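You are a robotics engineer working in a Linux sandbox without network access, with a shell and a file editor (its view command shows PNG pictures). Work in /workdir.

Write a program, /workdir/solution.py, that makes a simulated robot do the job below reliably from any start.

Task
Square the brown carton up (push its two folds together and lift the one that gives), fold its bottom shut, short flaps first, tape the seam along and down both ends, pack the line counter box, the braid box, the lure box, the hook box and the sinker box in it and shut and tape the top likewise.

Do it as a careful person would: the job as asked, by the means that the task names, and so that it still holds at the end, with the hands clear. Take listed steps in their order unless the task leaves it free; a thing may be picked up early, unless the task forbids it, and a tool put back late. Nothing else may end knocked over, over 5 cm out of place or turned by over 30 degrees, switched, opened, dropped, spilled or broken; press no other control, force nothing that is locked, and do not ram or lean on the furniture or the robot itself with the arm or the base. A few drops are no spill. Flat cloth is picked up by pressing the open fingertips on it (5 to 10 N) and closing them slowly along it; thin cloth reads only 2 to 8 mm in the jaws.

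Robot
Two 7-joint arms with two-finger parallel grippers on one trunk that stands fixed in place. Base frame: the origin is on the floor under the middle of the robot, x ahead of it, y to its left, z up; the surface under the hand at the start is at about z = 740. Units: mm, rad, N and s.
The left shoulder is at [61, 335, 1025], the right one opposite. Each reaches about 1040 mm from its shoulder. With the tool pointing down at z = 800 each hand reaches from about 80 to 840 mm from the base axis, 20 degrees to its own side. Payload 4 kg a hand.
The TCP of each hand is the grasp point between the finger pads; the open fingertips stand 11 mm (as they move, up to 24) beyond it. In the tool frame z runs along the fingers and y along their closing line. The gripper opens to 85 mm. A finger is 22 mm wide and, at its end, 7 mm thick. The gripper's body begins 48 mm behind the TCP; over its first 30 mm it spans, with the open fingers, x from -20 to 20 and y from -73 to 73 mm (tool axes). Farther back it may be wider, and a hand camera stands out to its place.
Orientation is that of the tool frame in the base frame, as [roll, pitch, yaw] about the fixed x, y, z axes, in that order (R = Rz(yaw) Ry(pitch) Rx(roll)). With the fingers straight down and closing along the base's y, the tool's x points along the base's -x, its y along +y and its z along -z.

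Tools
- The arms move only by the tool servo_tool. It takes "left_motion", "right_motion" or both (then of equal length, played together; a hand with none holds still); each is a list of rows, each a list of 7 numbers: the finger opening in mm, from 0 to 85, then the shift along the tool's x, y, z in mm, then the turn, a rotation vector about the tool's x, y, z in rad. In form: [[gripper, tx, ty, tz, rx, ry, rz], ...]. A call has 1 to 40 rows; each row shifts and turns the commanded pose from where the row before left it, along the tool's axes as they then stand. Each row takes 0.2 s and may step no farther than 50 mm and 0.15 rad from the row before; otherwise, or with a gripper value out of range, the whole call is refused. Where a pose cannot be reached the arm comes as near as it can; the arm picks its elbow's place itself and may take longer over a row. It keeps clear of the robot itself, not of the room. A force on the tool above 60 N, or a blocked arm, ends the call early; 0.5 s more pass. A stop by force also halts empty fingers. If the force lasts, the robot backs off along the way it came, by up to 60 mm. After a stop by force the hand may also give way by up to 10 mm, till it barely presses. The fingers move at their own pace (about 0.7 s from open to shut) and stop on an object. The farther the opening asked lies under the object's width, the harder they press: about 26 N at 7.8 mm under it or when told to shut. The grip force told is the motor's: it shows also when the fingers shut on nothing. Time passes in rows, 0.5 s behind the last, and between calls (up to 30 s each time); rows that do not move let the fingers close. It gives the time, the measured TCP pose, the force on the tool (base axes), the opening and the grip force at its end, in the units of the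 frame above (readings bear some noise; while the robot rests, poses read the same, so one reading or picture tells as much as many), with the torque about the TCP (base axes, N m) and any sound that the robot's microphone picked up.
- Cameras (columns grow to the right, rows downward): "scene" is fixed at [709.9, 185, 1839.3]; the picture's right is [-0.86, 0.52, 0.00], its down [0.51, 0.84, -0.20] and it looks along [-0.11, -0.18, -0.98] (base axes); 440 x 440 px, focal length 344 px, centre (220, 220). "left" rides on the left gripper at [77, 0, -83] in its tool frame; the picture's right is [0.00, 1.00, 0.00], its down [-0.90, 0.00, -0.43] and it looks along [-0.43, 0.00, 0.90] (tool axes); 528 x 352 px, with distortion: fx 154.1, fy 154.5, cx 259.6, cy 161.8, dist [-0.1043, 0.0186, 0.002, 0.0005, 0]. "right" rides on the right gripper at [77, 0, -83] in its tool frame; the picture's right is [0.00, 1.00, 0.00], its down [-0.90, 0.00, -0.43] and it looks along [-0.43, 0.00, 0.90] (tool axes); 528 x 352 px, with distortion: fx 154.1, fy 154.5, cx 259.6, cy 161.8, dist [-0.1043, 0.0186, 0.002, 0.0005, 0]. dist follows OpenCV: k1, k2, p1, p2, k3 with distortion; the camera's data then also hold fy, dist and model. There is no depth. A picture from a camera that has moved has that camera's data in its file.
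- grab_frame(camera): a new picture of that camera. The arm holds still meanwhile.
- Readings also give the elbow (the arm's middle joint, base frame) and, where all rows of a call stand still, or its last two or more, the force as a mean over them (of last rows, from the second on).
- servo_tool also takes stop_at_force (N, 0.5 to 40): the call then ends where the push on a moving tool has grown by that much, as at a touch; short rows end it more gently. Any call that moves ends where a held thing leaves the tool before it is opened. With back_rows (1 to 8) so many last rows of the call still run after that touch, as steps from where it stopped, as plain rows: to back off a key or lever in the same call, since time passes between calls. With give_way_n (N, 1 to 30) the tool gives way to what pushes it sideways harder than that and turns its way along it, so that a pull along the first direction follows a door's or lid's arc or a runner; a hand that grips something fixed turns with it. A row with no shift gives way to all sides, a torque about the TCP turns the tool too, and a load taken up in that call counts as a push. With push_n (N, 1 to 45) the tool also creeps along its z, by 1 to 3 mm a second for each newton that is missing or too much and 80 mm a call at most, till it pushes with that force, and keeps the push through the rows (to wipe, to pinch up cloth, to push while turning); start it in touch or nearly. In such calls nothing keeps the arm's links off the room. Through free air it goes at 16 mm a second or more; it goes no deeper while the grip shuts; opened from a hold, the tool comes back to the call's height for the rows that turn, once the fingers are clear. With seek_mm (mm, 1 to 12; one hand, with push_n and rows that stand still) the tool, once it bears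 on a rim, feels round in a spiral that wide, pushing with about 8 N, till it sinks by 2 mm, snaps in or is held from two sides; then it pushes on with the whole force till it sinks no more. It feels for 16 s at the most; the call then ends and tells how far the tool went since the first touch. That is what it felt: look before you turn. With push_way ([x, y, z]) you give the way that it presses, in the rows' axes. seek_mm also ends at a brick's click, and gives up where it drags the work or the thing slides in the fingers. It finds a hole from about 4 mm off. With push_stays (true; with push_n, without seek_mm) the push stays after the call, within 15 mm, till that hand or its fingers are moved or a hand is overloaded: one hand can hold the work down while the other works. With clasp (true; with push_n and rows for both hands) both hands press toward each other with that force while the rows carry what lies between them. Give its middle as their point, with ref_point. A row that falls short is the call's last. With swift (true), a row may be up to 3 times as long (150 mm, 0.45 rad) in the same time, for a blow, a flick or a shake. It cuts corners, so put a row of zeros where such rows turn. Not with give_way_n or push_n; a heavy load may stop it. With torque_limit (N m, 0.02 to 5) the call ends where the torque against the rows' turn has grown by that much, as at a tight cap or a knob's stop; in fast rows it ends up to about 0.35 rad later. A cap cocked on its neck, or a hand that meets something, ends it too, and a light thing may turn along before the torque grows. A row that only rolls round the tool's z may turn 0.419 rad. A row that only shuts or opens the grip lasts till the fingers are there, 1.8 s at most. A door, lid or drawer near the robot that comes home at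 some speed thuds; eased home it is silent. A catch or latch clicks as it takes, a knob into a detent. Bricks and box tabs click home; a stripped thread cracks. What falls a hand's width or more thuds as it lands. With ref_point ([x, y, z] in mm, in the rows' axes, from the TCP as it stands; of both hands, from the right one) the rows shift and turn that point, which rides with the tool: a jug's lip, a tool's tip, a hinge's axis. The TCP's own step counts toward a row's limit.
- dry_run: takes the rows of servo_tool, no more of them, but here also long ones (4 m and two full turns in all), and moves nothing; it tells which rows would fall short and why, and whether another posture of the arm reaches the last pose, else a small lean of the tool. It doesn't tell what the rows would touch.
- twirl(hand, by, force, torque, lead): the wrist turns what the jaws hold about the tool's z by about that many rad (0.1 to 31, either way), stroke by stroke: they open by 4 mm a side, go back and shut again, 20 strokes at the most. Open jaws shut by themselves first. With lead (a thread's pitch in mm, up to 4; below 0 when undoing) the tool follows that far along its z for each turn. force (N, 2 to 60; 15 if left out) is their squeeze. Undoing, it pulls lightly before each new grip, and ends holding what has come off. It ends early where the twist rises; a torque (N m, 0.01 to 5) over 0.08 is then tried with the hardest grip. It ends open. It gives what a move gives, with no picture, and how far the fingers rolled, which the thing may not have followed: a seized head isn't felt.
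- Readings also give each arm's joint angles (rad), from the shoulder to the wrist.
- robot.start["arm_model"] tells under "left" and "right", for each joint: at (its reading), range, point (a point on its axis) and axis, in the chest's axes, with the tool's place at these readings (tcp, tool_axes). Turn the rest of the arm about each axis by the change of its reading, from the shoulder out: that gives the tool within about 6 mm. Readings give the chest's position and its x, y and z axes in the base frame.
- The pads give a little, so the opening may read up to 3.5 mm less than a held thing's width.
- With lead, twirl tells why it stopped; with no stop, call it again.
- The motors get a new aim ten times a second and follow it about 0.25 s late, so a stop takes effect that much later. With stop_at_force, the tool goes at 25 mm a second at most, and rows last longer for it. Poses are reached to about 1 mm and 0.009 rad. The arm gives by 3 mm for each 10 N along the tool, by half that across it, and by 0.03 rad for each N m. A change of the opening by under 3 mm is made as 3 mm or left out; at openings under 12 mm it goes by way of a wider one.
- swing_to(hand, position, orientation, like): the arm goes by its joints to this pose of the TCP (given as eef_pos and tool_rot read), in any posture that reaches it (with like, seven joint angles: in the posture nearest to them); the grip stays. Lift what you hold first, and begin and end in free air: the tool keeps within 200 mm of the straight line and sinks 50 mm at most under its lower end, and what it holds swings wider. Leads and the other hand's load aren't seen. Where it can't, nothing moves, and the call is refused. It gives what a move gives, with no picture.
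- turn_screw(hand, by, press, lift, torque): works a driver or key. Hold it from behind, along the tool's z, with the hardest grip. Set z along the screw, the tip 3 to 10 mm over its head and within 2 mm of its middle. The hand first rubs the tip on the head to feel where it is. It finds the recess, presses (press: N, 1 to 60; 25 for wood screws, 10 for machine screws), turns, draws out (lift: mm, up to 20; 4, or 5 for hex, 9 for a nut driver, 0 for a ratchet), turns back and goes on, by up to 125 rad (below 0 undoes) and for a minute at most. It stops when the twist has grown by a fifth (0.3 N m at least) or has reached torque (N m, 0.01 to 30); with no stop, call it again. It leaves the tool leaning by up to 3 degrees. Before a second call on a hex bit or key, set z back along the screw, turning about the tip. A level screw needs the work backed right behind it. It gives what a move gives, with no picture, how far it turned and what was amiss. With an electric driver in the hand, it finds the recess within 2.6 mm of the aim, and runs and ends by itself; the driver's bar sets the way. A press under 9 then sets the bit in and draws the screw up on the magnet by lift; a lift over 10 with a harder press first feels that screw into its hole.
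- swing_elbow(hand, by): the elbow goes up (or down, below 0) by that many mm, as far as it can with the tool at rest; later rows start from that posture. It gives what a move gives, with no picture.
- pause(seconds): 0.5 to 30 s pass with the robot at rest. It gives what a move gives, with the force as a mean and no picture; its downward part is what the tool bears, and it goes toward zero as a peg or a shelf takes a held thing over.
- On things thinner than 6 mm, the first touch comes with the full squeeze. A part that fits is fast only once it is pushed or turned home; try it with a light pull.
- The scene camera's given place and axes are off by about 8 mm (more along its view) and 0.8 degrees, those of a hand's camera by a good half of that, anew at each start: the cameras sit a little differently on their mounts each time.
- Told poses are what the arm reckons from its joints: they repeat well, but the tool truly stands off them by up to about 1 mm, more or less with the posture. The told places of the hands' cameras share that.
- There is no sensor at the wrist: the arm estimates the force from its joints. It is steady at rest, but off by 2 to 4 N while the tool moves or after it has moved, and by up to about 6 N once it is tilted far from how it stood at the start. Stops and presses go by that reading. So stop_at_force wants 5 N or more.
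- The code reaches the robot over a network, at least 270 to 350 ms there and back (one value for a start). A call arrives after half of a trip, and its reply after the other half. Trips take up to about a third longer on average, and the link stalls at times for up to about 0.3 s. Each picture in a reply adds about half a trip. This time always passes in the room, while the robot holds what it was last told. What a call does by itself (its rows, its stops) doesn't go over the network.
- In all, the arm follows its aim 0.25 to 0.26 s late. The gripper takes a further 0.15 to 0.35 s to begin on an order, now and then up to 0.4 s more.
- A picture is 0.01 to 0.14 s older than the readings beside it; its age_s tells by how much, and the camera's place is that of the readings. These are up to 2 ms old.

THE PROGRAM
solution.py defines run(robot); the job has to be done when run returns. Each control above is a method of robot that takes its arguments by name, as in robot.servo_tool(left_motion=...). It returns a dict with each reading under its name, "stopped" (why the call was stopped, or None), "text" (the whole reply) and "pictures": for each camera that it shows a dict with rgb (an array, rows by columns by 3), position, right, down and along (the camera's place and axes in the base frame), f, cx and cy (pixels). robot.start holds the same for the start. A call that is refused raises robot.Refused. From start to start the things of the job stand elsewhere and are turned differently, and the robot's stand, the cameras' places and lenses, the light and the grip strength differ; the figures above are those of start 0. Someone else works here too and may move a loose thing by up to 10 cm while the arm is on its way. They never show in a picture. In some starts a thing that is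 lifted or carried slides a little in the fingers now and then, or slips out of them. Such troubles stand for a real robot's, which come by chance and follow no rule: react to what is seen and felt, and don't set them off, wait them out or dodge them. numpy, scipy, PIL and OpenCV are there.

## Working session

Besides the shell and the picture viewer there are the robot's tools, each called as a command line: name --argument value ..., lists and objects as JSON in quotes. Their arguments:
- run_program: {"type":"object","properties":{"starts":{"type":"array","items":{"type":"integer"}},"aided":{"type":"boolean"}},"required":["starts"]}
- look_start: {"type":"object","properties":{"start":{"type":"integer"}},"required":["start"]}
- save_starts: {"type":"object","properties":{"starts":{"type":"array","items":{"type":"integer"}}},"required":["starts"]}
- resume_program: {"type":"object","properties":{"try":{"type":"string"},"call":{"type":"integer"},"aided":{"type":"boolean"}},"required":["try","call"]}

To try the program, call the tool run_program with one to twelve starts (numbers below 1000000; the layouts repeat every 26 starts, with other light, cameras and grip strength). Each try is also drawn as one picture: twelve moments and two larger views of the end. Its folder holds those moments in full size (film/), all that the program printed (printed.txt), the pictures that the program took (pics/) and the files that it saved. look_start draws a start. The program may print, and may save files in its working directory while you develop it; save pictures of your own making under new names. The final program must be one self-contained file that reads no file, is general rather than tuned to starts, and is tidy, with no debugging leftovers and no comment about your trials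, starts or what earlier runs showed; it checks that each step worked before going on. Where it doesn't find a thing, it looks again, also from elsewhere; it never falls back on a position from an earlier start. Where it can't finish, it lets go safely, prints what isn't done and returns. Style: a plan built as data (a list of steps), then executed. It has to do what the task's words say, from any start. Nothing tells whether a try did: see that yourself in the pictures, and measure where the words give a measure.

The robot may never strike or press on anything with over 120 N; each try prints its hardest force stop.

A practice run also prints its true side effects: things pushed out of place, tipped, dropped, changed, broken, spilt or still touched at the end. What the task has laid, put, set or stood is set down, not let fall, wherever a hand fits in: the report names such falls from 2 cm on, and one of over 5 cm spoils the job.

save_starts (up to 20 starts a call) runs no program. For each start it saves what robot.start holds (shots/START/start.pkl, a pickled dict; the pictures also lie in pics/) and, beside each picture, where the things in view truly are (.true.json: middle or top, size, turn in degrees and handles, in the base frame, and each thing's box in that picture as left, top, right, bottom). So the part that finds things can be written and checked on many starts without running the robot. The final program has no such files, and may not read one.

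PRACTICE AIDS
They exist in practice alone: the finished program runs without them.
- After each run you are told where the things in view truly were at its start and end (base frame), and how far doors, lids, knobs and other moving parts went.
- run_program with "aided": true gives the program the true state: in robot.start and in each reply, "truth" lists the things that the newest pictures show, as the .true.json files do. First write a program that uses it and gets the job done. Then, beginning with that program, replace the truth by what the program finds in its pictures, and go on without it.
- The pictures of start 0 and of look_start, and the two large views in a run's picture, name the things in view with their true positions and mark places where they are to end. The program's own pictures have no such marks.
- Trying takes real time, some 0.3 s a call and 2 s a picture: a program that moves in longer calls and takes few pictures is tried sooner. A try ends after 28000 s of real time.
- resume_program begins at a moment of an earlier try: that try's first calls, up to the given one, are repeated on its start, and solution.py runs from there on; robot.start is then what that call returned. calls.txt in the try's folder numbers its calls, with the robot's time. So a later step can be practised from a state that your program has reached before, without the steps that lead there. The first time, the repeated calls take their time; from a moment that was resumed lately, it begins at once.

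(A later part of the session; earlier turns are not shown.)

run_program --starts '[1041,1043,1045,1047,1049,1051,1053,1055,1057,1059,1061,1063]'

```text
start 1041: the program ran to its end; ended at 1237 s after 549 calls; force stops 0; side effects: none; picture: runs/079_start1041/film.png
truly, at the start (base frame, mm): line counter box middle [602.0, -210.0, 760.0], turned -167.0 degrees; brown carton inside top [676.0, 161.0, 818.0], turned -149.0 degrees; braid box middle [501.0, -163.0, 758.0], turned 88.0 degrees; lure box middle [448.0, -89.0, 754.0], turned -140.0 degrees; hook box middle [378.0, -70.0, 752.0], turned -138.0 degrees; sinker box middle [344.0, 2.0, 754.0], turned -31.0 degrees; brown carton left bottom flap middle [685.0, 214.0, 748.0], turned to 0.0 degrees (shut 90.0, open 0.0); brown carton front bottom flap middle [653.0, 199.0, 742.0], turned to 0.0 degrees (shut 90.0, open 0.0); brown carton back bottom flap middle [525.0, 121.0, 751.0], turned to 0.0 degrees (shut 90.0, open 0.0); brown carton left wall middle [729.0, 141.0, 748.0], turned to 2.0 degrees (shut 90.0, open 0.0); brown carton back top flap middle [617.0, -31.0, 751.0], turned to 0.0 degrees (shut 90.0, open 0.0); brown carton back wall middle [571.0, 45.0, 751.0], turned to 178.0 degrees (shut 90.0, open 0.0); brown carton left top flap middle [773.0, 68.0, 748.0], turned to 0.0 degrees (shut 90.0, open 0.0); brown carton front top flap middle [745.0, 47.0, 742.0], turned to 0.0 degrees (shut 90.0, open 0.0)
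truly, at the end (base frame, mm): brown carton middle [711.0, 102.0, 792.0], turned -86.0 degrees
truly, parts that move: brown carton left bottom flap turns from 90 (shut) to 0 (open) degrees: 0 at the start, 0 to 134.4 on the way, 89.7 at the end; brown carton front bottom flap turns from 90 (shut) to 0 (open) degrees: 0 at the start, 0 to 90.4 on the way, 90 at the end; brown carton back bottom flap turns from 90 (shut) to 0 (open) degrees: 0 at the start, -2.6 to 90.3 on the way, 90 at the end; brown carton left wall turns from 90 (shut) to 0 (open) degrees: 2 at the start, 2 to 135 on the way, 88.1 at the end; brown carton back top flap turns from 90 (shut) to 0 (open) degrees: 0 at the start, -4.6 to 90.3 on the way, 90.2 at the end; brown carton back wall turns from 90 (shut) to 0 (open) degrees: 178 at the start, 45 to 178 on the way, 91.9 at the end; brown carton left top flap turns from 90 (shut) to 0 (open) degrees: 0 at the start, 0 to 130.1 on the way, 90 at the end; brown carton front top flap turns from 90 (shut) to 0 (open) degrees: 0 at the start, -0.1 to 90.3 on the way, 90.3 at the end
The carton is packed and taped.

start 1043: the program ran to its end; ended at 1345 s after 582 calls; force stops 0; side effects: none; picture: runs/079_start1043/film.png
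truly, at the start (base frame, mm): line counter box middle [485.0, -221.0, 760.0], turned -37.0 degrees; brown carton inside top [535.0, 264.0, 818.0], turned -135.0 degrees; braid box middle [423.0, -109.0, 758.0], turned -115.0 degrees; lure box middle [678.0, -30.0, 754.0], turned -95.0 degrees; hook box middle [344.0, -64.0, 752.0], turned -113.0 degrees; sinker box middle [293.0, 20.0, 754.0], turned -136.0 degrees; brown carton left bottom flap middle [532.0, 317.0, 748.0], turned to 0.0 degrees (shut 90.0, open 0.0); brown carton front bottom flap middle [504.0, 295.0, 742.0], turned to 0.0 degrees (shut 90.0, open 0.0); brown carton left wall middle [592.0, 257.0, 748.0], turned to 2.0 degrees (shut 90.0, open 0.0); brown carton back bottom flap middle [398.0, 189.0, 751.0], turned to 0.0 degrees (shut 90.0, open 0.0); brown carton back wall middle [460.0, 126.0, 751.0], turned to 178.0 degrees (shut 90.0, open 0.0); brown carton left top flap middle [651.0, 196.0, 748.0], turned to 0.0 degrees (shut 90.0, open 0.0); brown carton front top flap middle [629.0, 169.0, 742.0], turned to 0.0 degrees (shut 90.0, open 0.0); brown carton back top flap middle [523.0, 63.0, 751.0], turned to 0.0 degrees (shut 90.0, open 0.0)
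truly, at the end (base frame, mm): brown carton middle [602.0, 99.0, 792.0], turned -87.0 degrees; brown carton left wall middle [520.0, 204.0, 792.0], turned to 87.8 degrees (shut 90.0, open 0.0); brown carton left top flap middle [523.0, 166.0, 839.0], turned to 90.0 degrees (shut 90.0, open 0.0)
truly, parts that move: brown carton left bottom flap turns from 90 (shut) to 0 (open) degrees: 0 at the start, 0 to 134.8 on the way, 89.7 at the end; brown carton front bottom flap turns from 90 (shut) to 0 (open) degrees: 0 at the start, 0 to 90.3 on the way, 90 at the end; brown carton left wall turns from 90 (shut) to 0 (open) degrees: 2 at the start, 2 to 135 on the way, 87.8 at the end; brown carton back bottom flap turns from 90 (shut) to 0 (open) degrees: 0 at the start, -2.4 to 90.3 on the way, 90 at the end; brown carton back wall turns from 90 (shut) to 0 (open) degrees: 178 at the start, 45 to 178 on the way, 92.2 at the end; brown carton left top flap turns from 90 (shut) to 0 (open) degrees: 0 at the start, 0 to 127.7 on the way, 90 at the end; brown carton front top flap turns from 90 (shut) to 0 (open) degrees: 0 at the start, -0.5 to 90.3 on the way, 90.3 at the end; brown carton back top flap turns from 90 (shut) to 0 (open) degrees: 0 at the start, -4.3 to 90.6 on the way, 90.2 at the end
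The carton is packed and taped.

start 1045: the program ran to its end; ended at 1316 s after 590 calls; force stops 0; side effects: none; picture: runs/079_start1045/film.png
truly, at the start (base frame, mm): line counter box middle [491.0, -165.0, 760.0], turned -22.0 degrees; brown carton inside top [608.0, 260.0, 818.0], turned -117.0 degrees; braid box middle [612.0, -109.0, 758.0], turned -58.0 degrees; lure box middle [459.0, -55.0, 754.0], turned -132.0 degrees; hook box middle [386.0, -27.0, 752.0], turned -150.0 degrees; sinker box middle [311.0, 44.0, 754.0], turned -143.0 degrees; brown carton left bottom flap middle [588.0, 310.0, 748.0], turned to 0.0 degrees (shut 90.0, open 0.0); brown carton back top flap middle [657.0, 66.0, 751.0], turned to 0.0 degrees (shut 90.0, open 0.0); brown carton back wall middle [578.0, 107.0, 751.0], turned to 178.0 degrees (shut 90.0, open 0.0); brown carton front bottom flap middle [568.0, 281.0, 742.0], turned to 0.0 degrees (shut 90.0, open 0.0); brown carton back bottom flap middle [499.0, 148.0, 751.0], turned to 0.0 degrees (shut 90.0, open 0.0); brown carton left wall middle [663.0, 271.0, 748.0], turned to 2.0 degrees (shut 90.0, open 0.0); carton leaflet middle [827.0, -207.0, 825.0], turned -133.0 degrees; brown carton left top flap middle [739.0, 232.0, 748.0], turned to 0.0 degrees (shut 90.0, open 0.0); brown carton front top flap middle [726.0, 199.0, 742.0], turned to 0.0 degrees (shut 90.0, open 0.0)
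truly, at the end (base frame, mm): brown carton middle [700.0, 150.0, 792.0], turned -77.0 degrees; brown carton left wall middle [600.0, 238.0, 792.0], turned to 87.6 degrees (shut 90.0, open 0.0); brown carton left top flap middle [610.0, 201.0, 839.0], turned to 90.0 degrees (shut 90.0, open 0.0)
truly, parts that move: brown carton left bottom flap turns from 90 (shut) to 0 (open) degrees: 0 at the start, 0 to 133 on the way, 89.7 at the end; brown carton back top flap turns from 90 (shut) to 0 (open) degrees: 0 at the start, -3.3 to 90.3 on the way, 90.3 at the end; brown carton back wall turns from 90 (shut) to 0 (open) degrees: 178 at the start, 45 to 178 on the way, 92.4 at the end; brown carton front bottom flap turns from 90 (shut) to 0 (open) degrees: 0 at the start, 0 to 90.3 on the way, 90 at the end; brown carton back bottom flap turns from 90 (shut) to 0 (open) degrees: 0 at the start, -2.6 to 90.3 on the way, 90 at the end; brown carton left wall turns from 90 (shut) to 0 (open) degrees: 2 at the start, 2 to 135 on the way, 87.6 at the end; brown carton left top flap turns from 90 (shut) to 0 (open) degrees: 0 at the start, 0 to 129.5 on the way, 90 at the end; brown carton front top flap turns from 90 (shut) to 0 (open) degrees: 0 at the start, 0 to 90.3 on the way, 90.3 at the end
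The carton is packed and taped.

start 1047: the program ran to its end; ended at 1212 s after 558 calls; force stops 0; side effects: none; picture: runs/079_start1047/film.png
truly, at the start (base frame, mm): line counter box middle [595.0, -283.0, 760.0], turned -123.0 degrees; brown carton inside top [690.0, 159.0, 818.0], turned -135.0 degrees; braid box middle [571.0, -156.0, 758.0], turned -125.0 degrees; lure box middle [685.0, -199.0, 754.0], turned 129.0 degrees; hook box middle [470.0, -115.0, 752.0], turned 41.0 degrees; sinker box middle [358.0, -51.0, 754.0], turned -26.0 degrees; brown carton back bottom flap middle [552.0, 84.0, 751.0], turned to 0.0 degrees (shut 90.0, open 0.0); brown carton front bottom flap middle [658.0, 190.0, 742.0], turned to 0.0 degrees (shut 90.0, open 0.0); brown carton back wall middle [615.0, 21.0, 751.0], turned to 178.0 degrees (shut 90.0, open 0.0); brown carton left bottom flap middle [686.0, 212.0, 748.0], turned to 0.0 degrees (shut 90.0, open 0.0); brown carton left wall middle [746.0, 152.0, 748.0], turned to 2.0 degrees (shut 90.0, open 0.0); brown carton back top flap middle [678.0, -42.0, 751.0], turned to 0.0 degrees (shut 90.0, open 0.0); brown carton front top flap middle [784.0, 64.0, 742.0], turned to 0.0 degrees (shut 90.0, open 0.0); brown carton left top flap middle [806.0, 92.0, 748.0], turned to 0.0 degrees (shut 90.0, open 0.0)
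truly, at the end (base frame, mm): brown carton middle [700.0, 73.0, 792.0], turned -92.0 degrees
truly, parts that move: brown carton back bottom flap turns from 90 (shut) to 0 (open) degrees: 0 at the start, -2.6 to 90.3 on the way, 90 at the end; brown carton front bottom flap turns from 90 (shut) to 0 (open) degrees: 0 at the start, 0 to 90.3 on the way, 90 at the end; brown carton back wall turns from 90 (shut) to 0 (open) degrees: 178 at the start, 45 to 178 on the way, 92.5 at the end; brown carton left bottom flap turns from 90 (shut) to 0 (open) degrees: 0 at the start, 0 to 136.2 on the way, 89.7 at the end; brown carton left wall turns from 90 (shut) to 0 (open) degrees: 2 at the start, 2 to 135 on the way, 87.5 at the end; brown carton back top flap turns from 90 (shut) to 0 (open) degrees: 0 at the start, -4.3 to 90.5 on the way, 90.2 at the end; brown carton front top flap turns from 90 (shut) to 0 (open) degrees: 0 at the start, 0 to 90.3 on the way, 90.3 at the end; brown carton left top flap turns from 90 (shut) to 0 (open) degrees: 0 at the start, 0 to 128.5 on the way, 90 at the end
The carton is packed and taped.

start 1049: the program ran to its end; ended at 1145 s after 522 calls; force stops 0; side effects: none; picture: runs/079_start1049/film.png
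truly, at the start (base frame, mm): line counter box middle [534.0, -229.0, 760.0], turned 41.0 degrees; brown carton inside top [577.0, 243.0, 818.0], turned -141.0 degrees; braid box middle [651.0, -24.0, 758.0], turned 134.0 degrees; lure box middle [387.0, -92.0, 754.0], turned -119.0 degrees; hook box middle [347.0, -26.0, 752.0], turned 43.0 degrees; sinker box middle [445.0, -155.0, 754.0], turned 170.0 degrees; brown carton back bottom flap middle [433.0, 183.0, 751.0], turned to 0.0 degrees (shut 90.0, open 0.0); brown carton front bottom flap middle [549.0, 277.0, 742.0], turned to 0.0 degrees (shut 90.0, open 0.0); brown carton left bottom flap middle [579.0, 296.0, 748.0], turned to 0.0 degrees (shut 90.0, open 0.0); brown carton back wall middle [489.0, 114.0, 751.0], turned to 178.0 degrees (shut 90.0, open 0.0); brown carton left wall middle [632.0, 230.0, 748.0], turned to 2.0 degrees (shut 90.0, open 0.0); brown carton back top flap middle [545.0, 45.0, 751.0], turned to 0.0 degrees (shut 90.0, open 0.0); brown carton front top flap middle [661.0, 139.0, 742.0], turned to 0.0 degrees (shut 90.0, open 0.0); brown carton left top flap middle [686.0, 164.0, 748.0], turned to 0.0 degrees (shut 90.0, open 0.0); carton leaflet middle [861.0, -202.0, 825.0], turned -139.0 degrees
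truly, at the end (base frame, mm): brown carton middle [676.0, 200.0, 792.0], turned -72.0 degrees; brown carton left wall middle [569.0, 279.0, 792.0], turned to 87.6 degrees (shut 90.0, open 0.0); brown carton left top flap middle [582.0, 243.0, 839.0], turned to 90.0 degrees (shut 90.0, open 0.0); brown carton back top flap middle [568.0, 158.0, 843.0], turned to 90.2 degrees (shut 90.0, open 0.0)
truly, parts that move: brown carton back bottom flap turns from 90 (shut) to 0 (open) degrees: 0 at the start, -2.2 to 90.3 on the way, 90 at the end; brown carton front bottom flap turns from 90 (shut) to 0 (open) degrees: 0 at the start, 0 to 90.3 on the way, 90 at the end; brown carton left bottom flap turns from 90 (shut) to 0 (open) degrees: 0 at the start, 0 to 137.4 on the way, 89.7 at the end; brown carton back wall turns from 90 (shut) to 0 (open) degrees: 178 at the start, 45 to 178 on the way, 92.4 at the end; brown carton left wall turns from 90 (shut) to 0 (open) degrees: 2 at the start, 2 to 135 on the way, 87.6 at the end; brown carton back top flap turns from 90 (shut) to 0 (open) degrees: 0 at the start, -4 to 90.6 on the way, 90.2 at the end; brown carton front top flap turns from 90 (shut) to 0 (open) degrees: 0 at the start, 0 to 90.3 on the way, 90.3 at the end; brown carton left top flap turns from 90 (shut) to 0 (open) degrees: 0 at the start, 0 to 128.8 on the way, 90 at the end
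The carton is packed and taped.

start 1051: the program ran to its end; ended at 1308 s after 583 calls; force stops 0; side effects: none; picture: runs/079_start1051/film.png
truly, at the start (base frame, mm): line counter box middle [621.0, -297.0, 760.0], turned -73.0 degrees; brown carton inside top [709.0, 170.0, 818.0], turned -140.0 degrees; braid box middle [675.0, -180.0, 758.0], turned -44.0 degrees; lure box middle [551.0, -141.0, 754.0], turned -142.0 degrees; hook box middle [462.0, -108.0, 752.0], turned -120.0 degrees; sinker box middle [440.0, -23.0, 754.0], turned 41.0 degrees; brown carton back bottom flap middle [566.0, 108.0, 751.0], turned to 0.0 degrees (shut 90.0, open 0.0); brown carton front bottom flap middle [681.0, 204.0, 742.0], turned to 0.0 degrees (shut 90.0, open 0.0); brown carton back wall middle [622.0, 40.0, 751.0], turned to 178.0 degrees (shut 90.0, open 0.0); brown carton back top flap middle [679.0, -29.0, 751.0], turned to 0.0 degrees (shut 90.0, open 0.0); brown carton left bottom flap middle [710.0, 223.0, 748.0], turned to 0.0 degrees (shut 90.0, open 0.0); brown carton left wall middle [765.0, 158.0, 748.0], turned to 2.0 degrees (shut 90.0, open 0.0); brown carton front top flap middle [794.0, 67.0, 742.0], turned to 0.0 degrees (shut 90.0, open 0.0); brown carton left top flap middle [819.0, 92.0, 748.0], turned to 0.0 degrees (shut 90.0, open 0.0)
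truly, at the end (base frame, mm): brown carton middle [709.0, 56.0, 792.0], turned -97.0 degrees
truly, parts that move: brown carton back bottom flap turns from 90 (shut) to 0 (open) degrees: 0 at the start, -2.6 to 90.3 on the way, 90.1 at the end; brown carton front bottom flap turns from 90 (shut) to 0 (open) degrees: 0 at the start, 0 to 90.3 on the way, 90 at the end; brown carton back wall turns from 90 (shut) to 0 (open) degrees: 178 at the start, 45 to 178 on the way, 92.1 at the end; brown carton back top flap turns from 90 (shut) to 0 (open) degrees: 0 at the start, -4.2 to 90.7 on the way, 90.1 at the end; brown carton left bottom flap turns from 90 (shut) to 0 (open) degrees: 0 at the start, 0 to 134.7 on the way, 89.7 at the end; brown carton left wall turns from 90 (shut) to 0 (open) degrees: 2 at the start, 2 to 135 on the way, 87.9 at the end; brown carton front top flap turns from 90 (shut) to 0 (open) degrees: 0 at the start, 0 to 90.3 on the way, 90.3 at the end; brown carton left top flap turns from 90 (shut) to 0 (open) degrees: 0 at the start, 0 to 129.1 on the way, 90 at the end
The carton is packed and taped.

start 1053: the program ran to its end; ended at 1376 s after 609 calls; force stops 0; side effects: none; picture: runs/079_start1053/film.png
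truly, at the start (base frame, mm): line counter box middle [637.0, -292.0, 760.0], turned 44.0 degrees; brown carton inside top [637.0, 128.0, 818.0], turned -119.0 degrees; braid box middle [755.0, -131.0, 758.0], turned 39.0 degrees; lure box middle [425.0, -132.0, 754.0], turned -124.0 degrees; hook box middle [379.0, -34.0, 752.0], turned -73.0 degrees; sinker box middle [548.0, -195.0, 754.0], turned 27.0 degrees; brown carton left bottom flap middle [619.0, 178.0, 748.0], turned to 0.0 degrees (shut 90.0, open 0.0); brown carton back wall middle [603.0, -25.0, 751.0], turned to 178.0 degrees (shut 90.0, open 0.0); brown carton front bottom flap middle [598.0, 149.0, 742.0], turned to 0.0 degrees (shut 90.0, open 0.0); brown carton back bottom flap middle [525.0, 18.0, 751.0], turned to 0.0 degrees (shut 90.0, open 0.0); brown carton back top flap middle [681.0, -68.0, 751.0], turned to 0.0 degrees (shut 90.0, open 0.0); brown carton left wall middle [693.0, 137.0, 748.0], turned to 2.0 degrees (shut 90.0, open 0.0); brown carton left top flap middle [767.0, 96.0, 748.0], turned to 0.0 degrees (shut 90.0, open 0.0)
truly, at the end (base frame, mm): brown carton middle [708.0, 68.0, 792.0], turned -94.0 degrees
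truly, parts that move: brown carton left bottom flap turns from 90 (shut) to 0 (open) degrees: 0 at the start, 0 to 134 on the way, 89.7 at the end; brown carton back wall turns from 90 (shut) to 0 (open) degrees: 178 at the start, 45 to 178 on the way, 92 at the end; brown carton front bottom flap turns from 90 (shut) to 0 (open) degrees: 0 at the start, 0 to 90.3 on the way, 90 at the end; brown carton back bottom flap turns from 90 (shut) to 0 (open) degrees: 0 at the start, -2.6 to 90.3 on the way, 90 at the end; brown carton back top flap turns from 90 (shut) to 0 (open) degrees: 0 at the start, -3.1 to 90.6 on the way, 90.2 at the end; brown carton left wall turns from 90 (shut) to 0 (open) degrees: 2 at the start, 2 to 135 on the way, 88 at the end; brown carton left top flap turns from 90 (shut) to 0 (open) degrees: 0 at the start, 0 to 128.4 on the way, 90 at the end; brown carton front top flap turns from 90 (shut) to 0 (open) degrees: 0 at the start, -0.1 to 90.3 on the way, 90.3 at the end
Could not turn the carton over: the right arm finds no way to [ 579. -129.  887.].
The carton is packed and taped.

start 1055: the program ran to its end; ended at 1213 s after 569 calls; force stops 0; side effects: none; picture: runs/079_start1055/film.png
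truly, at the start (base frame, mm): line counter box middle [652.0, -215.0, 760.0], turned 23.0 degrees; brown carton inside top [690.0, 159.0, 818.0], turned -135.0 degrees; braid box middle [532.0, -186.0, 758.0], turned -137.0 degrees; lure box middle [477.0, -131.0, 754.0], turned -134.0 degrees; hook box middle [429.0, -83.0, 752.0], turned -137.0 degrees; sinker box middle [366.0, -54.0, 754.0], turned 133.0 degrees; brown carton back bottom flap middle [552.0, 84.0, 751.0], turned to 0.0 degrees (shut 90.0, open 0.0); brown carton front bottom flap middle [658.0, 190.0, 742.0], turned to 0.0 degrees (shut 90.0, open 0.0); brown carton left bottom flap middle [686.0, 212.0, 748.0], turned to 0.0 degrees (shut 90.0, open 0.0); brown carton back wall middle [615.0, 21.0, 751.0], turned to 178.0 degrees (shut 90.0, open 0.0); brown carton left wall middle [746.0, 152.0, 748.0], turned to 2.0 degrees (shut 90.0, open 0.0); brown carton back top flap middle [678.0, -42.0, 751.0], turned to 0.0 degrees (shut 90.0, open 0.0)
truly, at the end (base frame, mm): brown carton middle [714.0, 89.0, 792.0], turned -88.0 degrees
truly, parts that move: brown carton back bottom flap turns from 90 (shut) to 0 (open) degrees: 0 at the start, -2.5 to 90.3 on the way, 90 at the end; brown carton front bottom flap turns from 90 (shut) to 0 (open) degrees: 0 at the start, 0 to 90.3 on the way, 90 at the end; brown carton left bottom flap turns from 90 (shut) to 0 (open) degrees: 0 at the start, 0 to 135.5 on the way, 89.7 at the end; brown carton back wall turns from 90 (shut) to 0 (open) degrees: 178 at the start, 45 to 178 on the way, 92.1 at the end; brown carton left wall turns from 90 (shut) to 0 (open) degrees: 2 at the start, 2 to 135 on the way, 87.9 at the end; brown carton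 back top flap turns from 90 (shut) to 0 (open) degrees: 0 at the start, -3.5 to 90.6 on the way, 90.2 at the end; brown carton left top flap turns from 90 (shut) to 0 (open) degrees: 0 at the start, 0 to 132.1 on the way, 90 at the end; brown carton front top flap turns from 90 (shut) to 0 (open) degrees: 0 at the start, 0 to 90.3 on the way, 90.3 at the end
The carton is packed and taped.

start 1057: the program ran to its end; ended at 1282 s after 593 calls; force stops 0; side effects: none; picture: runs/079_start1057/film.png
truly, at the start (base frame, mm): line counter box middle [660.0, -130.0, 760.0], turned -68.0 degrees; brown carton inside top [626.0, 246.0, 818.0], turned -116.0 degrees; braid box middle [514.0, -137.0, 758.0], turned 130.0 degrees; lure box middle [387.0, -42.0, 754.0], turned 151.0 degrees; hook box middle [493.0, -30.0, 752.0], turned 138.0 degrees; sinker box middle [395.0, 85.0, 754.0], turned 168.0 degrees; brown carton back bottom flap middle [521.0, 131.0, 751.0], turned to 0.0 degrees (shut 90.0, open 0.0); brown carton back wall middle [601.0, 92.0, 751.0], turned to 178.0 degrees (shut 90.0, open 0.0); brown carton back top flap middle [681.0, 53.0, 751.0], turned to 0.0 degrees (shut 90.0, open 0.0); brown carton front bottom flap middle [586.0, 266.0, 742.0], turned to 0.0 degrees (shut 90.0, open 0.0); brown carton left bottom flap middle [605.0, 295.0, 748.0], turned to 0.0 degrees (shut 90.0, open 0.0); brown carton left wall middle [682.0, 258.0, 748.0], turned to 2.0 degrees (shut 90.0, open 0.0); brown carton left top flap middle [758.0, 221.0, 748.0], turned to 0.0 degrees (shut 90.0, open 0.0)
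truly, at the end (base frame, mm): brown carton middle [723.0, 141.0, 792.0], turned -78.0 degrees; brown carton left wall middle [625.0, 231.0, 792.0], turned to 87.6 degrees (shut 90.0, open 0.0)
truly, parts that move: brown carton back bottom flap turns from 90 (shut) to 0 (open) degrees: 0 at the start, -2.6 to 90.3 on the way, 90.1 at the end; brown carton back wall turns from 90 (shut) to 0 (open) degrees: 178 at the start, 45 to 178 on the way, 92.4 at the end; brown carton back top flap turns from 90 (shut) to 0 (open) degrees: 0 at the start, -3.6 to 90.6 on the way, 90.2 at the end; brown carton front bottom flap turns from 90 (shut) to 0 (open) degrees: 0 at the start, 0 to 90.3 on the way, 90 at the end; brown carton left bottom flap turns from 90 (shut) to 0 (open) degrees: 0 at the start, 0 to 137 on the way, 89.7 at the end; brown carton left wall turns from 90 (shut) to 0 (open) degrees: 2 at the start, 2 to 135 on the way, 87.6 at the end; brown carton left top flap turns from 90 (shut) to 0 (open) degrees: 0 at the start, 0 to 129.6 on the way, 90 at the end; brown carton front top flap turns from 90 (shut) to 0 (open) degrees: 0 at the start, 0 to 90.3 on the way, 90.3 at the end
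The carton is packed and taped.

start 1059: the program ran to its end; ended at 1216 s after 567 calls; force stops 0; side effects: none; picture: runs/079_start1059/film.png
truly, at the start (base frame, mm): line counter box middle [583.0, -300.0, 760.0], turned -161.0 degrees; brown carton inside top [690.0, 159.0, 818.0], turned -135.0 degrees; braid box middle [500.0, -209.0, 758.0], turned 63.0 degrees; lure box middle [477.0, -131.0, 754.0], turned -134.0 degrees; hook box middle [429.0, -83.0, 752.0], turned -137.0 degrees; sinker box middle [385.0, 4.0, 754.0], turned -123.0 degrees; brown carton back bottom flap middle [552.0, 84.0, 751.0], turned to 0.0 degrees (shut 90.0, open 0.0); brown carton front bottom flap middle [658.0, 190.0, 742.0], turned to 0.0 degrees (shut 90.0, open 0.0); brown carton left bottom flap middle [686.0, 212.0, 748.0], turned to 0.0 degrees (shut 90.0, open 0.0); brown carton back top flap middle [678.0, -42.0, 751.0], turned to 0.0 degrees (shut 90.0, open 0.0); brown carton back wall middle [615.0, 21.0, 751.0], turned to 178.0 degrees (shut 90.0, open 0.0); brown carton left wall middle [746.0, 152.0, 748.0], turned to 2.0 degrees (shut 90.0, open 0.0); brown carton front top flap middle [784.0, 64.0, 742.0], turned to 0.0 degrees (shut 90.0, open 0.0); brown carton left top flap middle [806.0, 92.0, 748.0], turned to 0.0 degrees (shut 90.0, open 0.0)
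truly, at the end (base frame, mm): brown carton middle [707.0, 99.0, 792.0], turned -86.0 degrees
truly, parts that move: brown carton back bottom flap turns from 90 (shut) to 0 (open) degrees: 0 at the start, -2.5 to 90.3 on the way, 90 at the end; brown carton front bottom flap turns from 90 (shut) to 0 (open) degrees: 0 at the start, 0 to 90.3 on the way, 90 at the end; brown carton left bottom flap turns from 90 (shut) to 0 (open) degrees: 0 at the start, 0 to 130.6 on the way, 89.7 at the end; brown carton back top flap turns from 90 (shut) to 0 (open) degrees: 0 at the start, -3.5 to 90.3 on the way, 90.3 at the end; brown carton back wall turns from 90 (shut) to 0 (open) degrees: 178 at the start, 45 to 178 on the way, 92.4 at the end; brown carton left wall turns from 90 (shut) to 0 (open) degrees: 2 at the start, 2 to 135 on the way, 87.6 at the end; brown carton front top flap turns from 90 (shut) to 0 (open) degrees: 0 at the start, -0.7 to 90.3 on the way, 90.3 at the end; brown carton left top flap turns from 90 (shut) to 0 (open) degrees: 0 at the start, 0 to 130.2 on the way, 90 at the end
The carton is packed and taped.

start 1061: the program ran to its end; ended at 1368 s after 637 calls; force stops 0; side effects: none; picture: runs/079_start1061/film.png
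truly, at the start (base frame, mm): line counter box middle [712.0, -216.0, 760.0], turned -172.0 degrees; brown carton inside top [706.0, 228.0, 818.0], turned -124.0 degrees; braid box middle [526.0, -150.0, 758.0], turned -156.0 degrees; lure box middle [412.0, -72.0, 754.0], turned -46.0 degrees; hook box middle [656.0, -125.0, 752.0], turned -61.0 degrees; sinker box middle [475.0, -24.0, 754.0], turned 46.0 degrees; brown carton back bottom flap middle [586.0, 127.0, 751.0], turned to 0.0 degrees (shut 90.0, open 0.0); brown carton back wall middle [660.0, 78.0, 751.0], turned to 178.0 degrees (shut 90.0, open 0.0); brown carton back top flap middle [734.0, 29.0, 751.0], turned to 0.0 degrees (shut 90.0, open 0.0); brown carton front bottom flap middle [670.0, 252.0, 742.0], turned to 0.0 degrees (shut 90.0, open 0.0); brown carton left bottom flap middle [692.0, 279.0, 748.0], turned to 0.0 degrees (shut 90.0, open 0.0); brown carton left wall middle [763.0, 232.0, 748.0], turned to 2.0 degrees (shut 90.0, open 0.0)
truly, at the end (base frame, mm): brown carton middle [721.0, 71.0, 792.0], turned -94.0 degrees
truly, parts that move: brown carton back bottom flap turns from 90 (shut) to 0 (open) degrees: 0 at the start, -2.6 to 90.3 on the way, 90 at the end; brown carton back wall turns from 90 (shut) to 0 (open) degrees: 178 at the start, 45 to 178 on the way, 92.5 at the end; brown carton back top flap turns from 90 (shut) to 0 (open) degrees: 0 at the start, -4.6 to 90.6 on the way, 90.2 at the end; brown carton front bottom flap turns from 90 (shut) to 0 (open) degrees: 0 at the start, 0 to 90.3 on the way, 90 at the end; brown carton left bottom flap turns from 90 (shut) to 0 (open) degrees: 0 at the start, 0 to 137.2 on the way, 89.7 at the end; brown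 carton left wall turns from 90 (shut) to 0 (open) degrees: 2 at the start, 2 to 135 on the way, 87.5 at the end; brown carton left top flap turns from 90 (shut) to 0 (open) degrees: 0 at the start, 0 to 130.1 on the way, 90 at the end; brown carton front top flap turns from 90 (shut) to 0 (open) degrees: 0 at the start, 0 to 90.3 on the way, 90.3 at the end
The carton is packed and taped.

start 1063: the program ran to its end; ended at 1258 s after 597 calls; force stops 0; side effects: none; picture: runs/079_start1063/film.png
truly, at the start (base frame, mm): line counter box middle [520.0, -219.0, 760.0], turned -72.0 degrees; brown carton inside top [556.0, 258.0, 818.0], turned -126.0 degrees; braid box middle [432.0, -148.0, 758.0], turned -115.0 degrees; lure box middle [482.0, -59.0, 754.0], turned -25.0 degrees; hook box middle [340.0, -43.0, 752.0], turned -119.0 degrees; sinker box middle [332.0, 56.0, 754.0], turned 35.0 degrees; brown carton back top flap middle [574.0, 58.0, 751.0], turned to 0.0 degrees (shut 90.0, open 0.0); brown carton front bottom flap middle [520.0, 284.0, 742.0], turned to 0.0 degrees (shut 90.0, open 0.0); brown carton left bottom flap middle [544.0, 310.0, 748.0], turned to 0.0 degrees (shut 90.0, open 0.0); brown carton back bottom flap middle [431.0, 163.0, 751.0], turned to 0.0 degrees (shut 90.0, open 0.0); brown carton left wall middle [613.0, 259.0, 748.0], turned to 2.0 degrees (shut 90.0, open 0.0); brown carton back wall middle [503.0, 111.0, 751.0], turned to 178.0 degrees (shut 90.0, open 0.0); brown carton left top flap middle [681.0, 209.0, 748.0], turned to 0.0 degrees (shut 90.0, open 0.0); brown carton front top flap middle [663.0, 179.0, 742.0], turned to 0.0 degrees (shut 90.0, open 0.0); carton leaflet middle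 [831.0, -236.0, 825.0], turned -137.0 degrees
truly, at the end (base frame, mm): brown carton middle [718.0, 127.0, 792.0], turned -81.0 degrees; brown carton left wall middle [626.0, 223.0, 792.0], turned to 87.5 degrees (shut 90.0, open 0.0)
truly, parts that move: brown carton back top flap turns from 90 (shut) to 0 (open) degrees: 0 at the start, -3.7 to 90.6 on the way, 90.2 at the end; brown carton front bottom flap turns from 90 (shut) to 0 (open) degrees: 0 at the start, 0 to 90.3 on the way, 90 at the end; brown carton left bottom flap turns from 90 (shut) to 0 (open) degrees: 0 at the start, 0 to 138.7 on the way, 89.7 at the end; brown carton back bottom flap turns from 90 (shut) to 0 (open) degrees: 0 at the start, -2.7 to 90.3 on the way, 90 at the end; brown carton left wall turns from 90 (shut) to 0 (open) degrees: 2 at the start, 2 to 135 on the way, 87.5 at the end; brown carton back wall turns from 90 (shut) to 0 (open) degrees: 178 at the start, 45 to 178 on the way, 92.5 at the end; brown carton left top flap turns from 90 (shut) to 0 (open) degrees: 0 at the start, 0 to 129.8 on the way, 90 at the end; brown carton front top flap turns from 90 (shut) to 0 (open) degrees: 0 at the start, 0 to 90.3 on the way, 90.3 at the end
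The carton is packed and taped.
```

```bash
cd /workdir && cat ls_pics.py crops.py && ls runs/079_start1041 && ls runs/079_start1041/pics | wc -l && python ls_pics.py runs/079_start1041 0 2000 "z<1010 and abs(y-130)>240" | head -40
```

```text
import sys,glob,json,numpy as np
run=sys.argv[1]; a,b=int(sys.argv[2]),int(sys.argv[3]); T={}
for l in open(f'runs/{run}/calls.txt'):
    w=l.split(); T[int(w[0])]=w[1]
P=sorted(glob.glob(f'runs/{run}/pics/*.json'),key=lambda p:int(p.split('/')[-1].split('_')[0]))
for p in P:
    n=int(p.split('/')[-1].split('_')[0])
    if a<=n<=b and 'scene' not in p:
        j=json.load(open(p))
        if eval(sys.argv[4] if len(sys.argv)>4 else 'True',dict(x=j['position'][0],y=j['position'][1],z=j['position'][2],d=j['along'])): print(p.split('/')[-1][:-5],np.round(j['position']).astype(int),end='; ')
import sys,glob,cv2,numpy as np
run=sys.argv[1]; box=eval(sys.argv[2]); gain=float(sys.argv[3]); cols=int(sys.argv[4]); ims=[]
for n in sys.argv[5:]:
    p=glob.glob(f'runs/{run}/pics/{int(n):03d}_*.png')[0]; im=cv2.imread(p)[box[1]:box[3],box[0]:box[2]]; k=1280/cols/im.shape[1]
    im=cv2.resize(np.clip(im*gain,0,255).astype(np.uint8),None,fx=k,fy=k,interpolation=cv2.INTER_CUBIC); cv2.putText(im,n,(5,20),0,0.7,(0,255,255),2); ims.append(im)
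ims+=[ims[0]*0]*(-len(ims)%cols)
cv2.imwrite('v.png',np.vstack([np.hstack(ims[i:i+cols]) for i in range(0,len(ims),cols)]))
calls.txt
film
film.png
pics
printed.txt
solution.py
460Traceback (most recent call last):
  File "/workdir/ls_pics.py", line 3, in <module>
    for l in open(f'runs/{run}/calls.txt'):
             ~~~~^^^^^^^^^^^^^^^^^^^^^^^^^
FileNotFoundError: [Errno 2] No such file or directory: 'runs/runs/079_start1041/calls.txt'
```

View /workdir/runs/079_start1041/film.png

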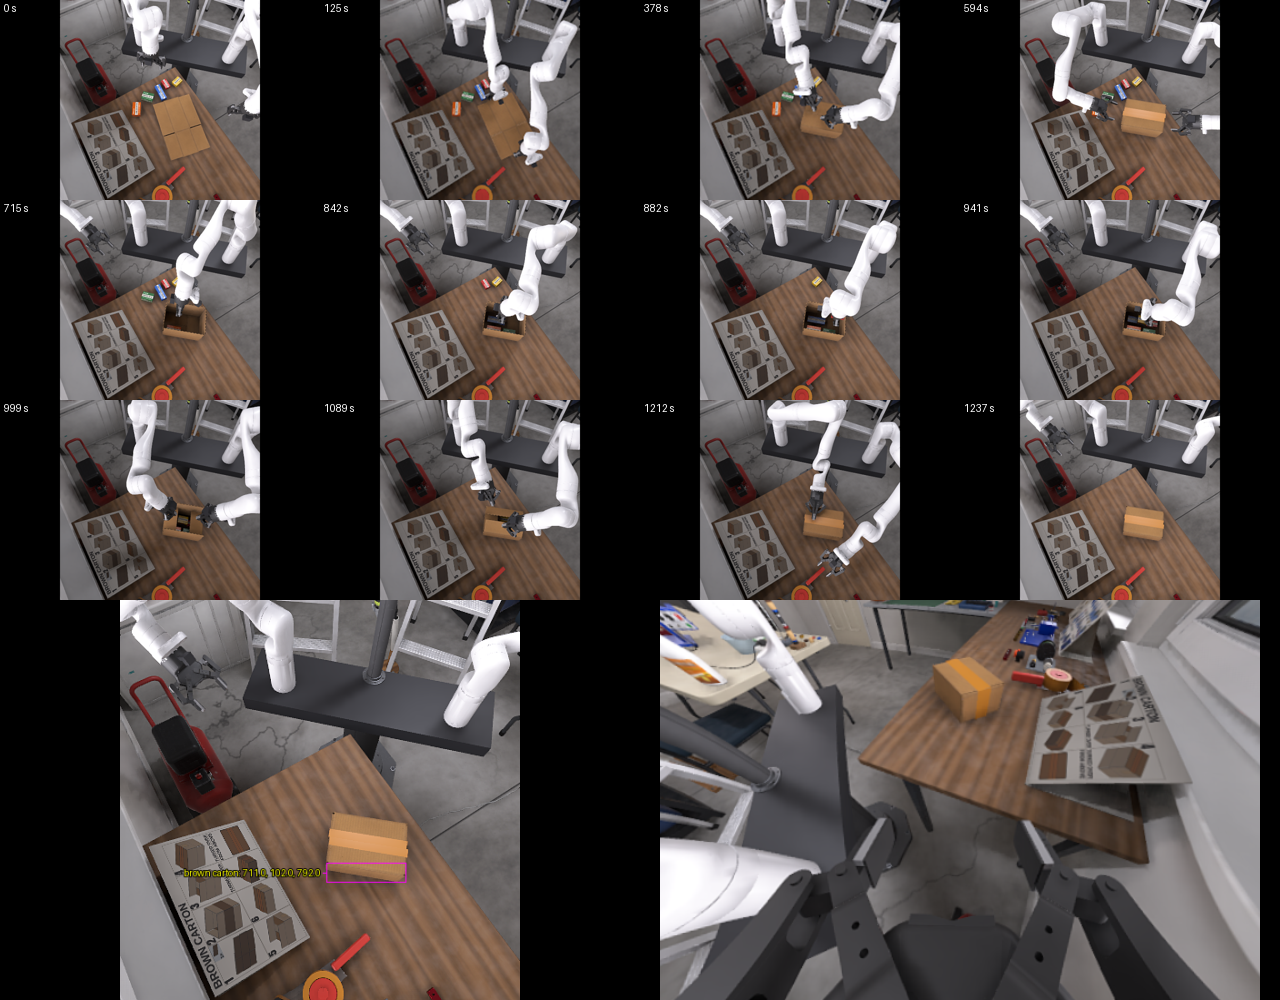

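```bash
cd /workdir && for s in 1041 1043 1045 1047 1049 1051 1053 1055 1057 1059 1061 1063; do echo "== $s"; python ls_pics.py 079_start$s 0 2000 "z<1010 and abs(y-130)>240" ; echo; done | cut -c1-1500; grep -n "def check_tape\|def tape_\|def end_taped\|def seam" solution.py
```

```text
== 1041
142_right [ 621 -195 1006]; 259_right [ 632 -196  862]; 286_right [ 676 -191  956]; 289_right [ 677 -192  866]; 339_left [ 500 -239  952]; 342_left [ 500 -241  862]; 419_left [ 306 -134  940]; 422_left [ 308 -135  850]; 477_right [ 650 -179  935]; 570_left [585 388 983]; 571_right [ 631 -207  982]; 572_left [585 388 983]; 573_right [ 631 -207  982]; 
== 1043
041_left [715 377 902]; 059_left [715 378 903]; 128_left [ 495  371 1005]; 129_right [ 540 -172 1007]; 288_left [486 375 861]; 289_right [ 551 -178  862]; 316_right [ 420 -176  956]; 319_right [ 422 -175  866]; 373_left [ 392 -180  951]; 376_left [ 392 -181  861]; 451_left [ 307 -147  932]; 454_left [ 309 -149  843]; 512_right [ 534 -182  933]; 605_left [483 390 980]; 606_right [ 511 -208  984]; 607_left [483 390 980]; 608_right [ 511 -208  984]; 
== 1045
076_left [751 440 903]; 086_left [742 428 853]; 093_left [752 441 905]; 158_left [ 570  387 1006]; 159_right [ 667 -153 1006]; 279_left [541 386 861]; 280_right [ 692 -152  862]; 306_left [ 419 -138  956]; 309_left [ 418 -136  866]; 357_right [ 664 -191  930]; 360_right [ 665 -189  840]; 511_left [561 396 931]; 512_right [ 688 -132  936]; 609_left [526 415 978]; 610_right [ 669 -166  984]; 611_left [526 415 978]; 612_right [ 669 -166  984]; 
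== 1047
159_right [ 663 -173 1007]; 274_left [587 370 861]; 275_right [ 691 -177  860]; 302_right [ 635 -216  956]; 305_right [ 637 -216  867]; 355_right [ 516 -232  929]; 358_right [ 516 -232  840]; 403_left [ 704 -223  968]; 406_left [ 705 -225  878]; 433_left [ 401 -175  932]; 436_left [ 399 -176  842]; 491_right [ 612 -202  934]; 582_right [ 586 -228  980]; 584_right [ 586 -228  980]; 
== 1049
120_left [ 461  426 1006]; 231_left [434 421 861]; 260_right [ 592 -177  957]; 263_right [ 593 -177  866]; 421_left [ 368 -141  947]; 424_left [ 366 -143  856]; 448_left [513 431 932]; 540_left [476 445 982]; 541_right [ 674 -119  981]; 542_left [476 445 982]; 543_right [ 674 -119  981]; 
== 1051
160_right [ 598 -225 1006]; 274_right [ 615 -230  861]; 300_right [ 597 -224  956]; 303_right [ 598 -224  866]; 356_right [ 744 -244  930]; 359_right [ 744 -246  841]; 409_left [ 474 -200  924]; 412_left [ 474 -199  833]; 439_left [ 419 -185  948]; 442_left [ 418 -186  858]; 502_right [ 602 -209  933]; 508_right [ 613 -112 1008]; 511_right [ 613 -113 1008]; 593_right [ 571 -232  983]; 595_right [ 571 -232  983]; 
== 1053
178_right [ 553 -232 1006]; 311_right [ 564 -239  862]; 337_right [ 692 -239  955]; 340_right [ 691 -240  866]; 388_right [ 683 -188  938]; 391_right [ 683 -189  849]; 470_left [ 405 -119  946]; 473_left [ 407 -120  857]; 500_left [ 588 -177  968]; 503_left [ 588 -176  878]; 530_right [ 619 -201  931]; 621_left [622 374 979]; 622_right [ 584 -226  984]; 623_left [622 374 979]; 624_right [ 584 -226  984]; 
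== 1055
155_right [ 666 -178 1007]; 270_left [602 374 861]; 271_right [ 687 -179  861]; 298_right [ 722 -186  956]; 301_right [ 722 -185  866]; 350_right [ 466 -247  938]; 353_right [ 466 -248  848]; 404_left [ 412 -198  924]; 407_left [ 413 -200  834]; 497_right [ 649 -194  930]; 589_left [604 383 979]; 590_right [ 619 -216  984]; 591_left [603 383 979]; 592_right [ 619 -216  984]; 
== 1057
076_left [766 430 903]; 087_left [756 417 851]; 094_left [766 431 904]; 161_right [ 676 -174 1010]; 275_right [ 693 -183  862]; 495_left [584 388 931]; 496_right [ 706 -144  934]; 616_left [556 410 984]; 617_right [ 683 -177  982]; 618_left [556 410 984]; 619_right [ 683 -177  982]; 
== 1059
158_right [ 666 -173 1008]; 276_left [593 378 860]; 277_right [ 682 -173  861]; 304_right [ 656 -274  956]; 307_right [ 656 -274  867]; 355_left [ 541 -128  936]; 358_left [ 540 -130  847]; 406_left [ 414 -196  932]; 409_left [ 412 -195  842]; 436_left [ 364 -144  947]; 439_left [ 364 -143  857]; 499_right [ 645 -178  935]; 591_left [575 389 981]; 592_right [ 622 -208  983]; 593_left [575 389 981]; 594_right [ 622 -208  983]; 
== 1061
160_right [ 639 -206 1009]; 278_right [ 659 -212  862]; 305_right [ 788 -205  956]; 312_right [ 788 -206  956]; 315_right [ 788 -206  956]; 321_right [ 721 -242  956]; 324_right [ 721 -243  866]; 376_left [ 456 -181  951]; 379_left [ 455 -183  862]; 484_right [ 628 -117  969]; 487_right [ 627 -115  879]; 547_right [ 627 -200  934]; 639_left [634 372 980]; 640_right [ 598 -226  982]; 641_left [634 372 980]; 642_right [ 598 -226  982]; 
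== 1063
076_left [723 403 904]; 087_left [709 393 853]; 094_left [723 405 904]; 160_left [ 618  371 1006]; 161_right [ 662 -174 1008]; 273_left [600 372 861]; 274_right [ 675 -182  862]; 300_right [ 494 -148  957]; 303_right [ 494 -147  866]; 350_left [ 397 -224  945]; 354_left [ 397 -223  944]; 357_left [ 397 -223  944]; 364_left [ 424 -271  944]; 367_left [ 426 -270  854]; 447_left [ 295 -126  940]; 450_left [ 296 -125  850]; 511_left [607 381 932]; 512_right [ 682 -158  934]; 621_left [569 405 984]; 622_right [ 664 -188  980]; 623_left [569 405 984]; 624_right [ 664 -188  980]; 
1889:def tape_shows(view, W, strip, beside):
1910:def tape_seam(job):
```

```bash
cd /workdir && sed -n 1770,1965p solution.py
```

```text
def pass_gun(job, hand, path, grasp):
    """Let this hand take the gun out of the other one."""
    arms, giver, G = job.arms, OTHER[hand], path[1] @ inverse(grasp)
    arms.opening[hand] = 85
    arms.travel(hand, path)
    arms.move(**{hand: path[1]}, speed=25, rest=1, guard=15)
    arms.grip(**{hand: 0})
    if arms.width(hand) < 19:
        raise Trouble('the %s hand does not get the tape gun' % hand)
    job.let_go(giver, 85, G)
    job.gun.hold(arms.pose(hand) @ inverse(grasp))
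    job.pick(hand, job.gun)
    arms.move(**{giver: backed(arms.aim[giver], 90 if giver == 'right' else 150)}, speed=25, guard=15)


def regrip_gun(job):
    """Change any hold of the left hand on the gun for the proper grasp."""
    bringing, rolling, taking = regrip_paths(job)
    job.arms.travel('left', bringing)
    pass_gun(job, 'right', rolling, ROLL_GRASP)
    job.arms.move(right=rolling[2:-1], spin=25)
    pass_gun(job, 'left', taking, GUN_GRASP)
    job.park('right')


@contextlib.contextmanager
def minding_the_gun(job):
    """End some work where the gun slips out of the hand, and take note of its fall."""
    try:
        yield
    except Lost:
        for hand in list(job.held):
            job.let_go(hand, 60, job.under(hand, Gun.HEIGHT))
        job.gun.fallen = True


def restore_gun(job, for_use=False):
    """If the gun has fallen, pick it up as it lies and lay it back where it lay.  For use it only has to lie handy."""
    gun = job.gun
    for _ in range(2 * TRIES):
        if gun.fallen:
            job.park('right')
            job.see(gun, HANDS)
            gun.fallen = False
        if job.gun_rest is None or (np.array(apart(gun.place(), job.gun_rest)) < (20, 6)).all():
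            return
        if gun.attitude == 0:
            draw_gun_near(job)
        hold = hold_from_above(job)
        if for_use and proper(hold) and (np.array(apart(gun.place(), job.gun_rest)) < (150, 20)).all():
            return
        with minding_the_gun(job):
            gun.fallen = not lift_gun(job, hold, 15)
            if not gun.fallen:
                if not proper(hold):
                    regrip_gun(job)
                lay_gun_down(job)
    raise Trouble('the tape gun cannot be put back')


# Where the roller's axle is aimed (x, z) and the handle's pitch.  The aim lies a little inside the carton,
# and the springs of arm and grip turn that into the roller's pressure.
UP_THE_NEAR_END = [(-135, -5, 88), (-115, -5, 88), (-115, 48, 88), (-118, 62, 88), (-113, 70, 88), (-99, 69, 88),
                   (-88, 61, 88), (-70, 60, 88)]
ALONG_THE_SEAM = [(0, 59, 65), (80, 59, 40)]
TO_THE_FAR_EDGE = [(110, 60, 35), (122, 59, 33)]
OVER_THE_FAR_EDGE = [(x, 53, 31) for x in (129, 134, 140)]
DOWN_THE_FAR_END = [(125, 45, 30), (113, 42, 30), (113, 0, 30), (115, 0, 40)]
CUTTING = [(115, 0, pitch) for pitch in (47, 52, 56, 60)]
AWAY = [(140, 0, 56), (170, 40, 56)]


def hold_flaps(job):
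    """Press the long flaps down with the right hand, its fingertips just past the far flap's edge."""
    arms, carton = job.arms, job.carton
    arms.opening['right'] = 0
    for _ in range(TRIES):
        W = job.see_carton({8: (30, 92), 10: (30, 92)}, ['left'])
        y = max(on_flap(-Y, carton.flaps[3], Carton.FLAP)[0][1] - 6, -27)
        above, pressing = W @ bar(40, 75 + Carton.FLAP * cos(min(carton.flaps[1::2])), y), W @ bar(40, 44, y)
        arms.travel('right', [above, pressing, W @ bar(40, 75, 110), W @ bar(-60, 75, 110), W @ bar(-60, 45, -2)],
                    others=[W @ gun_at(x, z, 88) @ GUN_GRASP for x, z in ((-165, 30), (-115, -5), (-70, 60))])
        arms.move(right=pressing, speed=40, rest=1)
        carton.flaps[:] = 88
        W = job.see_carton({10: (30, 92)})
        if carton.flaps[3] > 80:
            return W
        arms.move(right=above, speed=60)
    raise Trouble('the flaps cannot be held shut')


def run_tape(job):
    """With the gun in hand, lay one strip up the near end, along the seam and down the far end, and cut it."""
    arms, W = job.arms, job.see_carton()

    def roll(stations, speed=30):
        arms.move(left=[W @ gun_at(*station) @ GUN_GRASP for station in stations], speed=speed, rest=1)

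    def roll_until(stations, done):
        for station in stations:
            roll([station])
            if done():
                return

    roll(UP_THE_NEAR_END)
    arms.move(right=[raised(arms.aim['right'], 25), W @ bar(40, 75, 110)])
    roll(ALONG_THE_SEAM, 45)
    arms.move(right=[W @ bar(-60, 75, 110), W @ bar(-60, 70, -2)])
    arms.move(right=W @ bar(-60, 44, -2), speed=20, rest=1)
    W, on_top = job.see_carton(), arms.force('left')[2]
    roll(TO_THE_FAR_EDGE)
    roll_until(OVER_THE_FAR_EDGE, lambda: arms.force('left')[2] < on_top - 3)
    roll(DOWN_THE_FAR_END)
    roll_until(CUTTING, lambda: arms.heard('snap'))
    roll(AWAY, 60)


def tape_shows(view, W, strip, beside):
    """How much the colour along a strip on the carton differs from that on both sides of it."""
    colours = [np.log(np.median(sample(view.rgb, view.pixels(apply(W, strip + k * beside))), axis=0) + 10)
               for k in (0, -1, 1)]
    return min(np.linalg.norm(colours[0] - other) for other in colours[1:])


def taped(job):
    """Whether tape is seen down both ends and along the seam."""
    W = job.carton.middle()
    for hand in HANDS:
        eyes = [vec(SIDE[hand] * (300 - k / 2), 30 + k, 190 + k / 2) for k in (0, 40, 80, 120)]
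        job.arms.travel(hand, [job.arms.roomy(hand, [W @ camera_at(eye, vec(SIDE[hand] * 100, 0, 20)) for eye in eyes])])
    W, marks = job.see_carton(), []
    for hand, view in zip(HANDS, job.take(*HANDS)):
        down = np.array([(SIDE[hand] * 114, y, z) for y in range(-12, 13, 4) for z in range(12, 26, 3)])
        top = np.array([(SIDE[hand] * x, y, 54) for y in (-15, -10, 10, 15) for x in range(10, 80, 8)])
        marks += [tape_shows(view, W, strip, 48 * Y) for strip in (down, top)]
    return min(marks) > 0.05


def tape_seam(job):
    arms, strips = job.arms, 0
    for _ in range(2 * TRIES):
        restore_gun(job, for_use=True)
        W = hold_flaps(job)
        way = [W @ gun_at(*station) @ GUN_GRASP
               for station in [(-165, 30, 88)] + UP_THE_NEAR_END + ALONG_THE_SEAM + DOWN_THE_FAR_END + CUTTING + AWAY]
        with minding_the_gun(job):
            take_gun(job, way)
            strips += 1
            run_tape(job)
            lay_gun_down(job)
        arms.move(right=[raised(arms.aim['right'], 30), W @ bar(0, 130, 100)])
        if strips:
            restore_gun(job)
            if taped(job):
                return
            job.park('right')
        if strips == TRIES:
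            break
    raise Trouble('the tape does not show all along')


# ---------------------------------------------------------------- turning the carton over

def clasp(hand, rolled, off, lifted):
    """The open hand with its fingertips at an end wall, while the carton is rolled about its seam."""
    end, pitch = SIDE[hand] * X, 30 - rolled * 65 / 180
    return raised(pose(rotation=turn(X, rolled)) @ hand_on((114 + off) * end, end, frame(-cos(pitch) * end - sin(pitch) * Z, -Z), 85), lifted)


def clasping_works(rolled):
    """With the carton turned a little to the left, as folding its long flaps tends to leave it."""
    return [(hand, [upright(0, 0, 0, 5 * (rolled == 0)) @ clasp(hand, rolled, *place) for place in ((40, 15), (0, 85))])
            for hand in HANDS]


def turn_over(job):
    """Clasp the carton by its ends, roll it half a turn and set it down on its taped bottom."""
    arms, carton = job.arms, job.carton
    if carton.state[2] < ON_LEGS - 30:
        return
    packing = [('left', [pose((x, 15, 180), turn(X, 7) @ DOWN) for x in (-26, 40)]),
               ('right', [pose((-48, -20, 180), turn(X, -16) @ DOWN)])]
    goal = job.best_spot(ON_BOTTOM + 1, packing + closing_works() + clasping_works(180), 40)
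    arms.opening.update(left=85, right=85)
    W = carton.middle()
    for _ in range(TRIES):
        W = upright(*W[:3, 3], yaw_of(W))
        high = raised(goal, W[2, 3] - goal[2, 3])

        def roll(hand, nearer):
            return [between(W, high, a / 180) @ pose(nearer * sin(a) * Y) @ clasp(hand, a, -4, 85) for a in range(0, 181, 15)]

        nearer = max(job.least_lean(hand, lambda nearer: roll(hand, nearer), (0, 25, 50, 75), 15) for hand in HANDS)
        ways = {hand: roll(hand, nearer) + [goal @ clasp(hand, 180, -4, 20)] for hand in HANDS}
```

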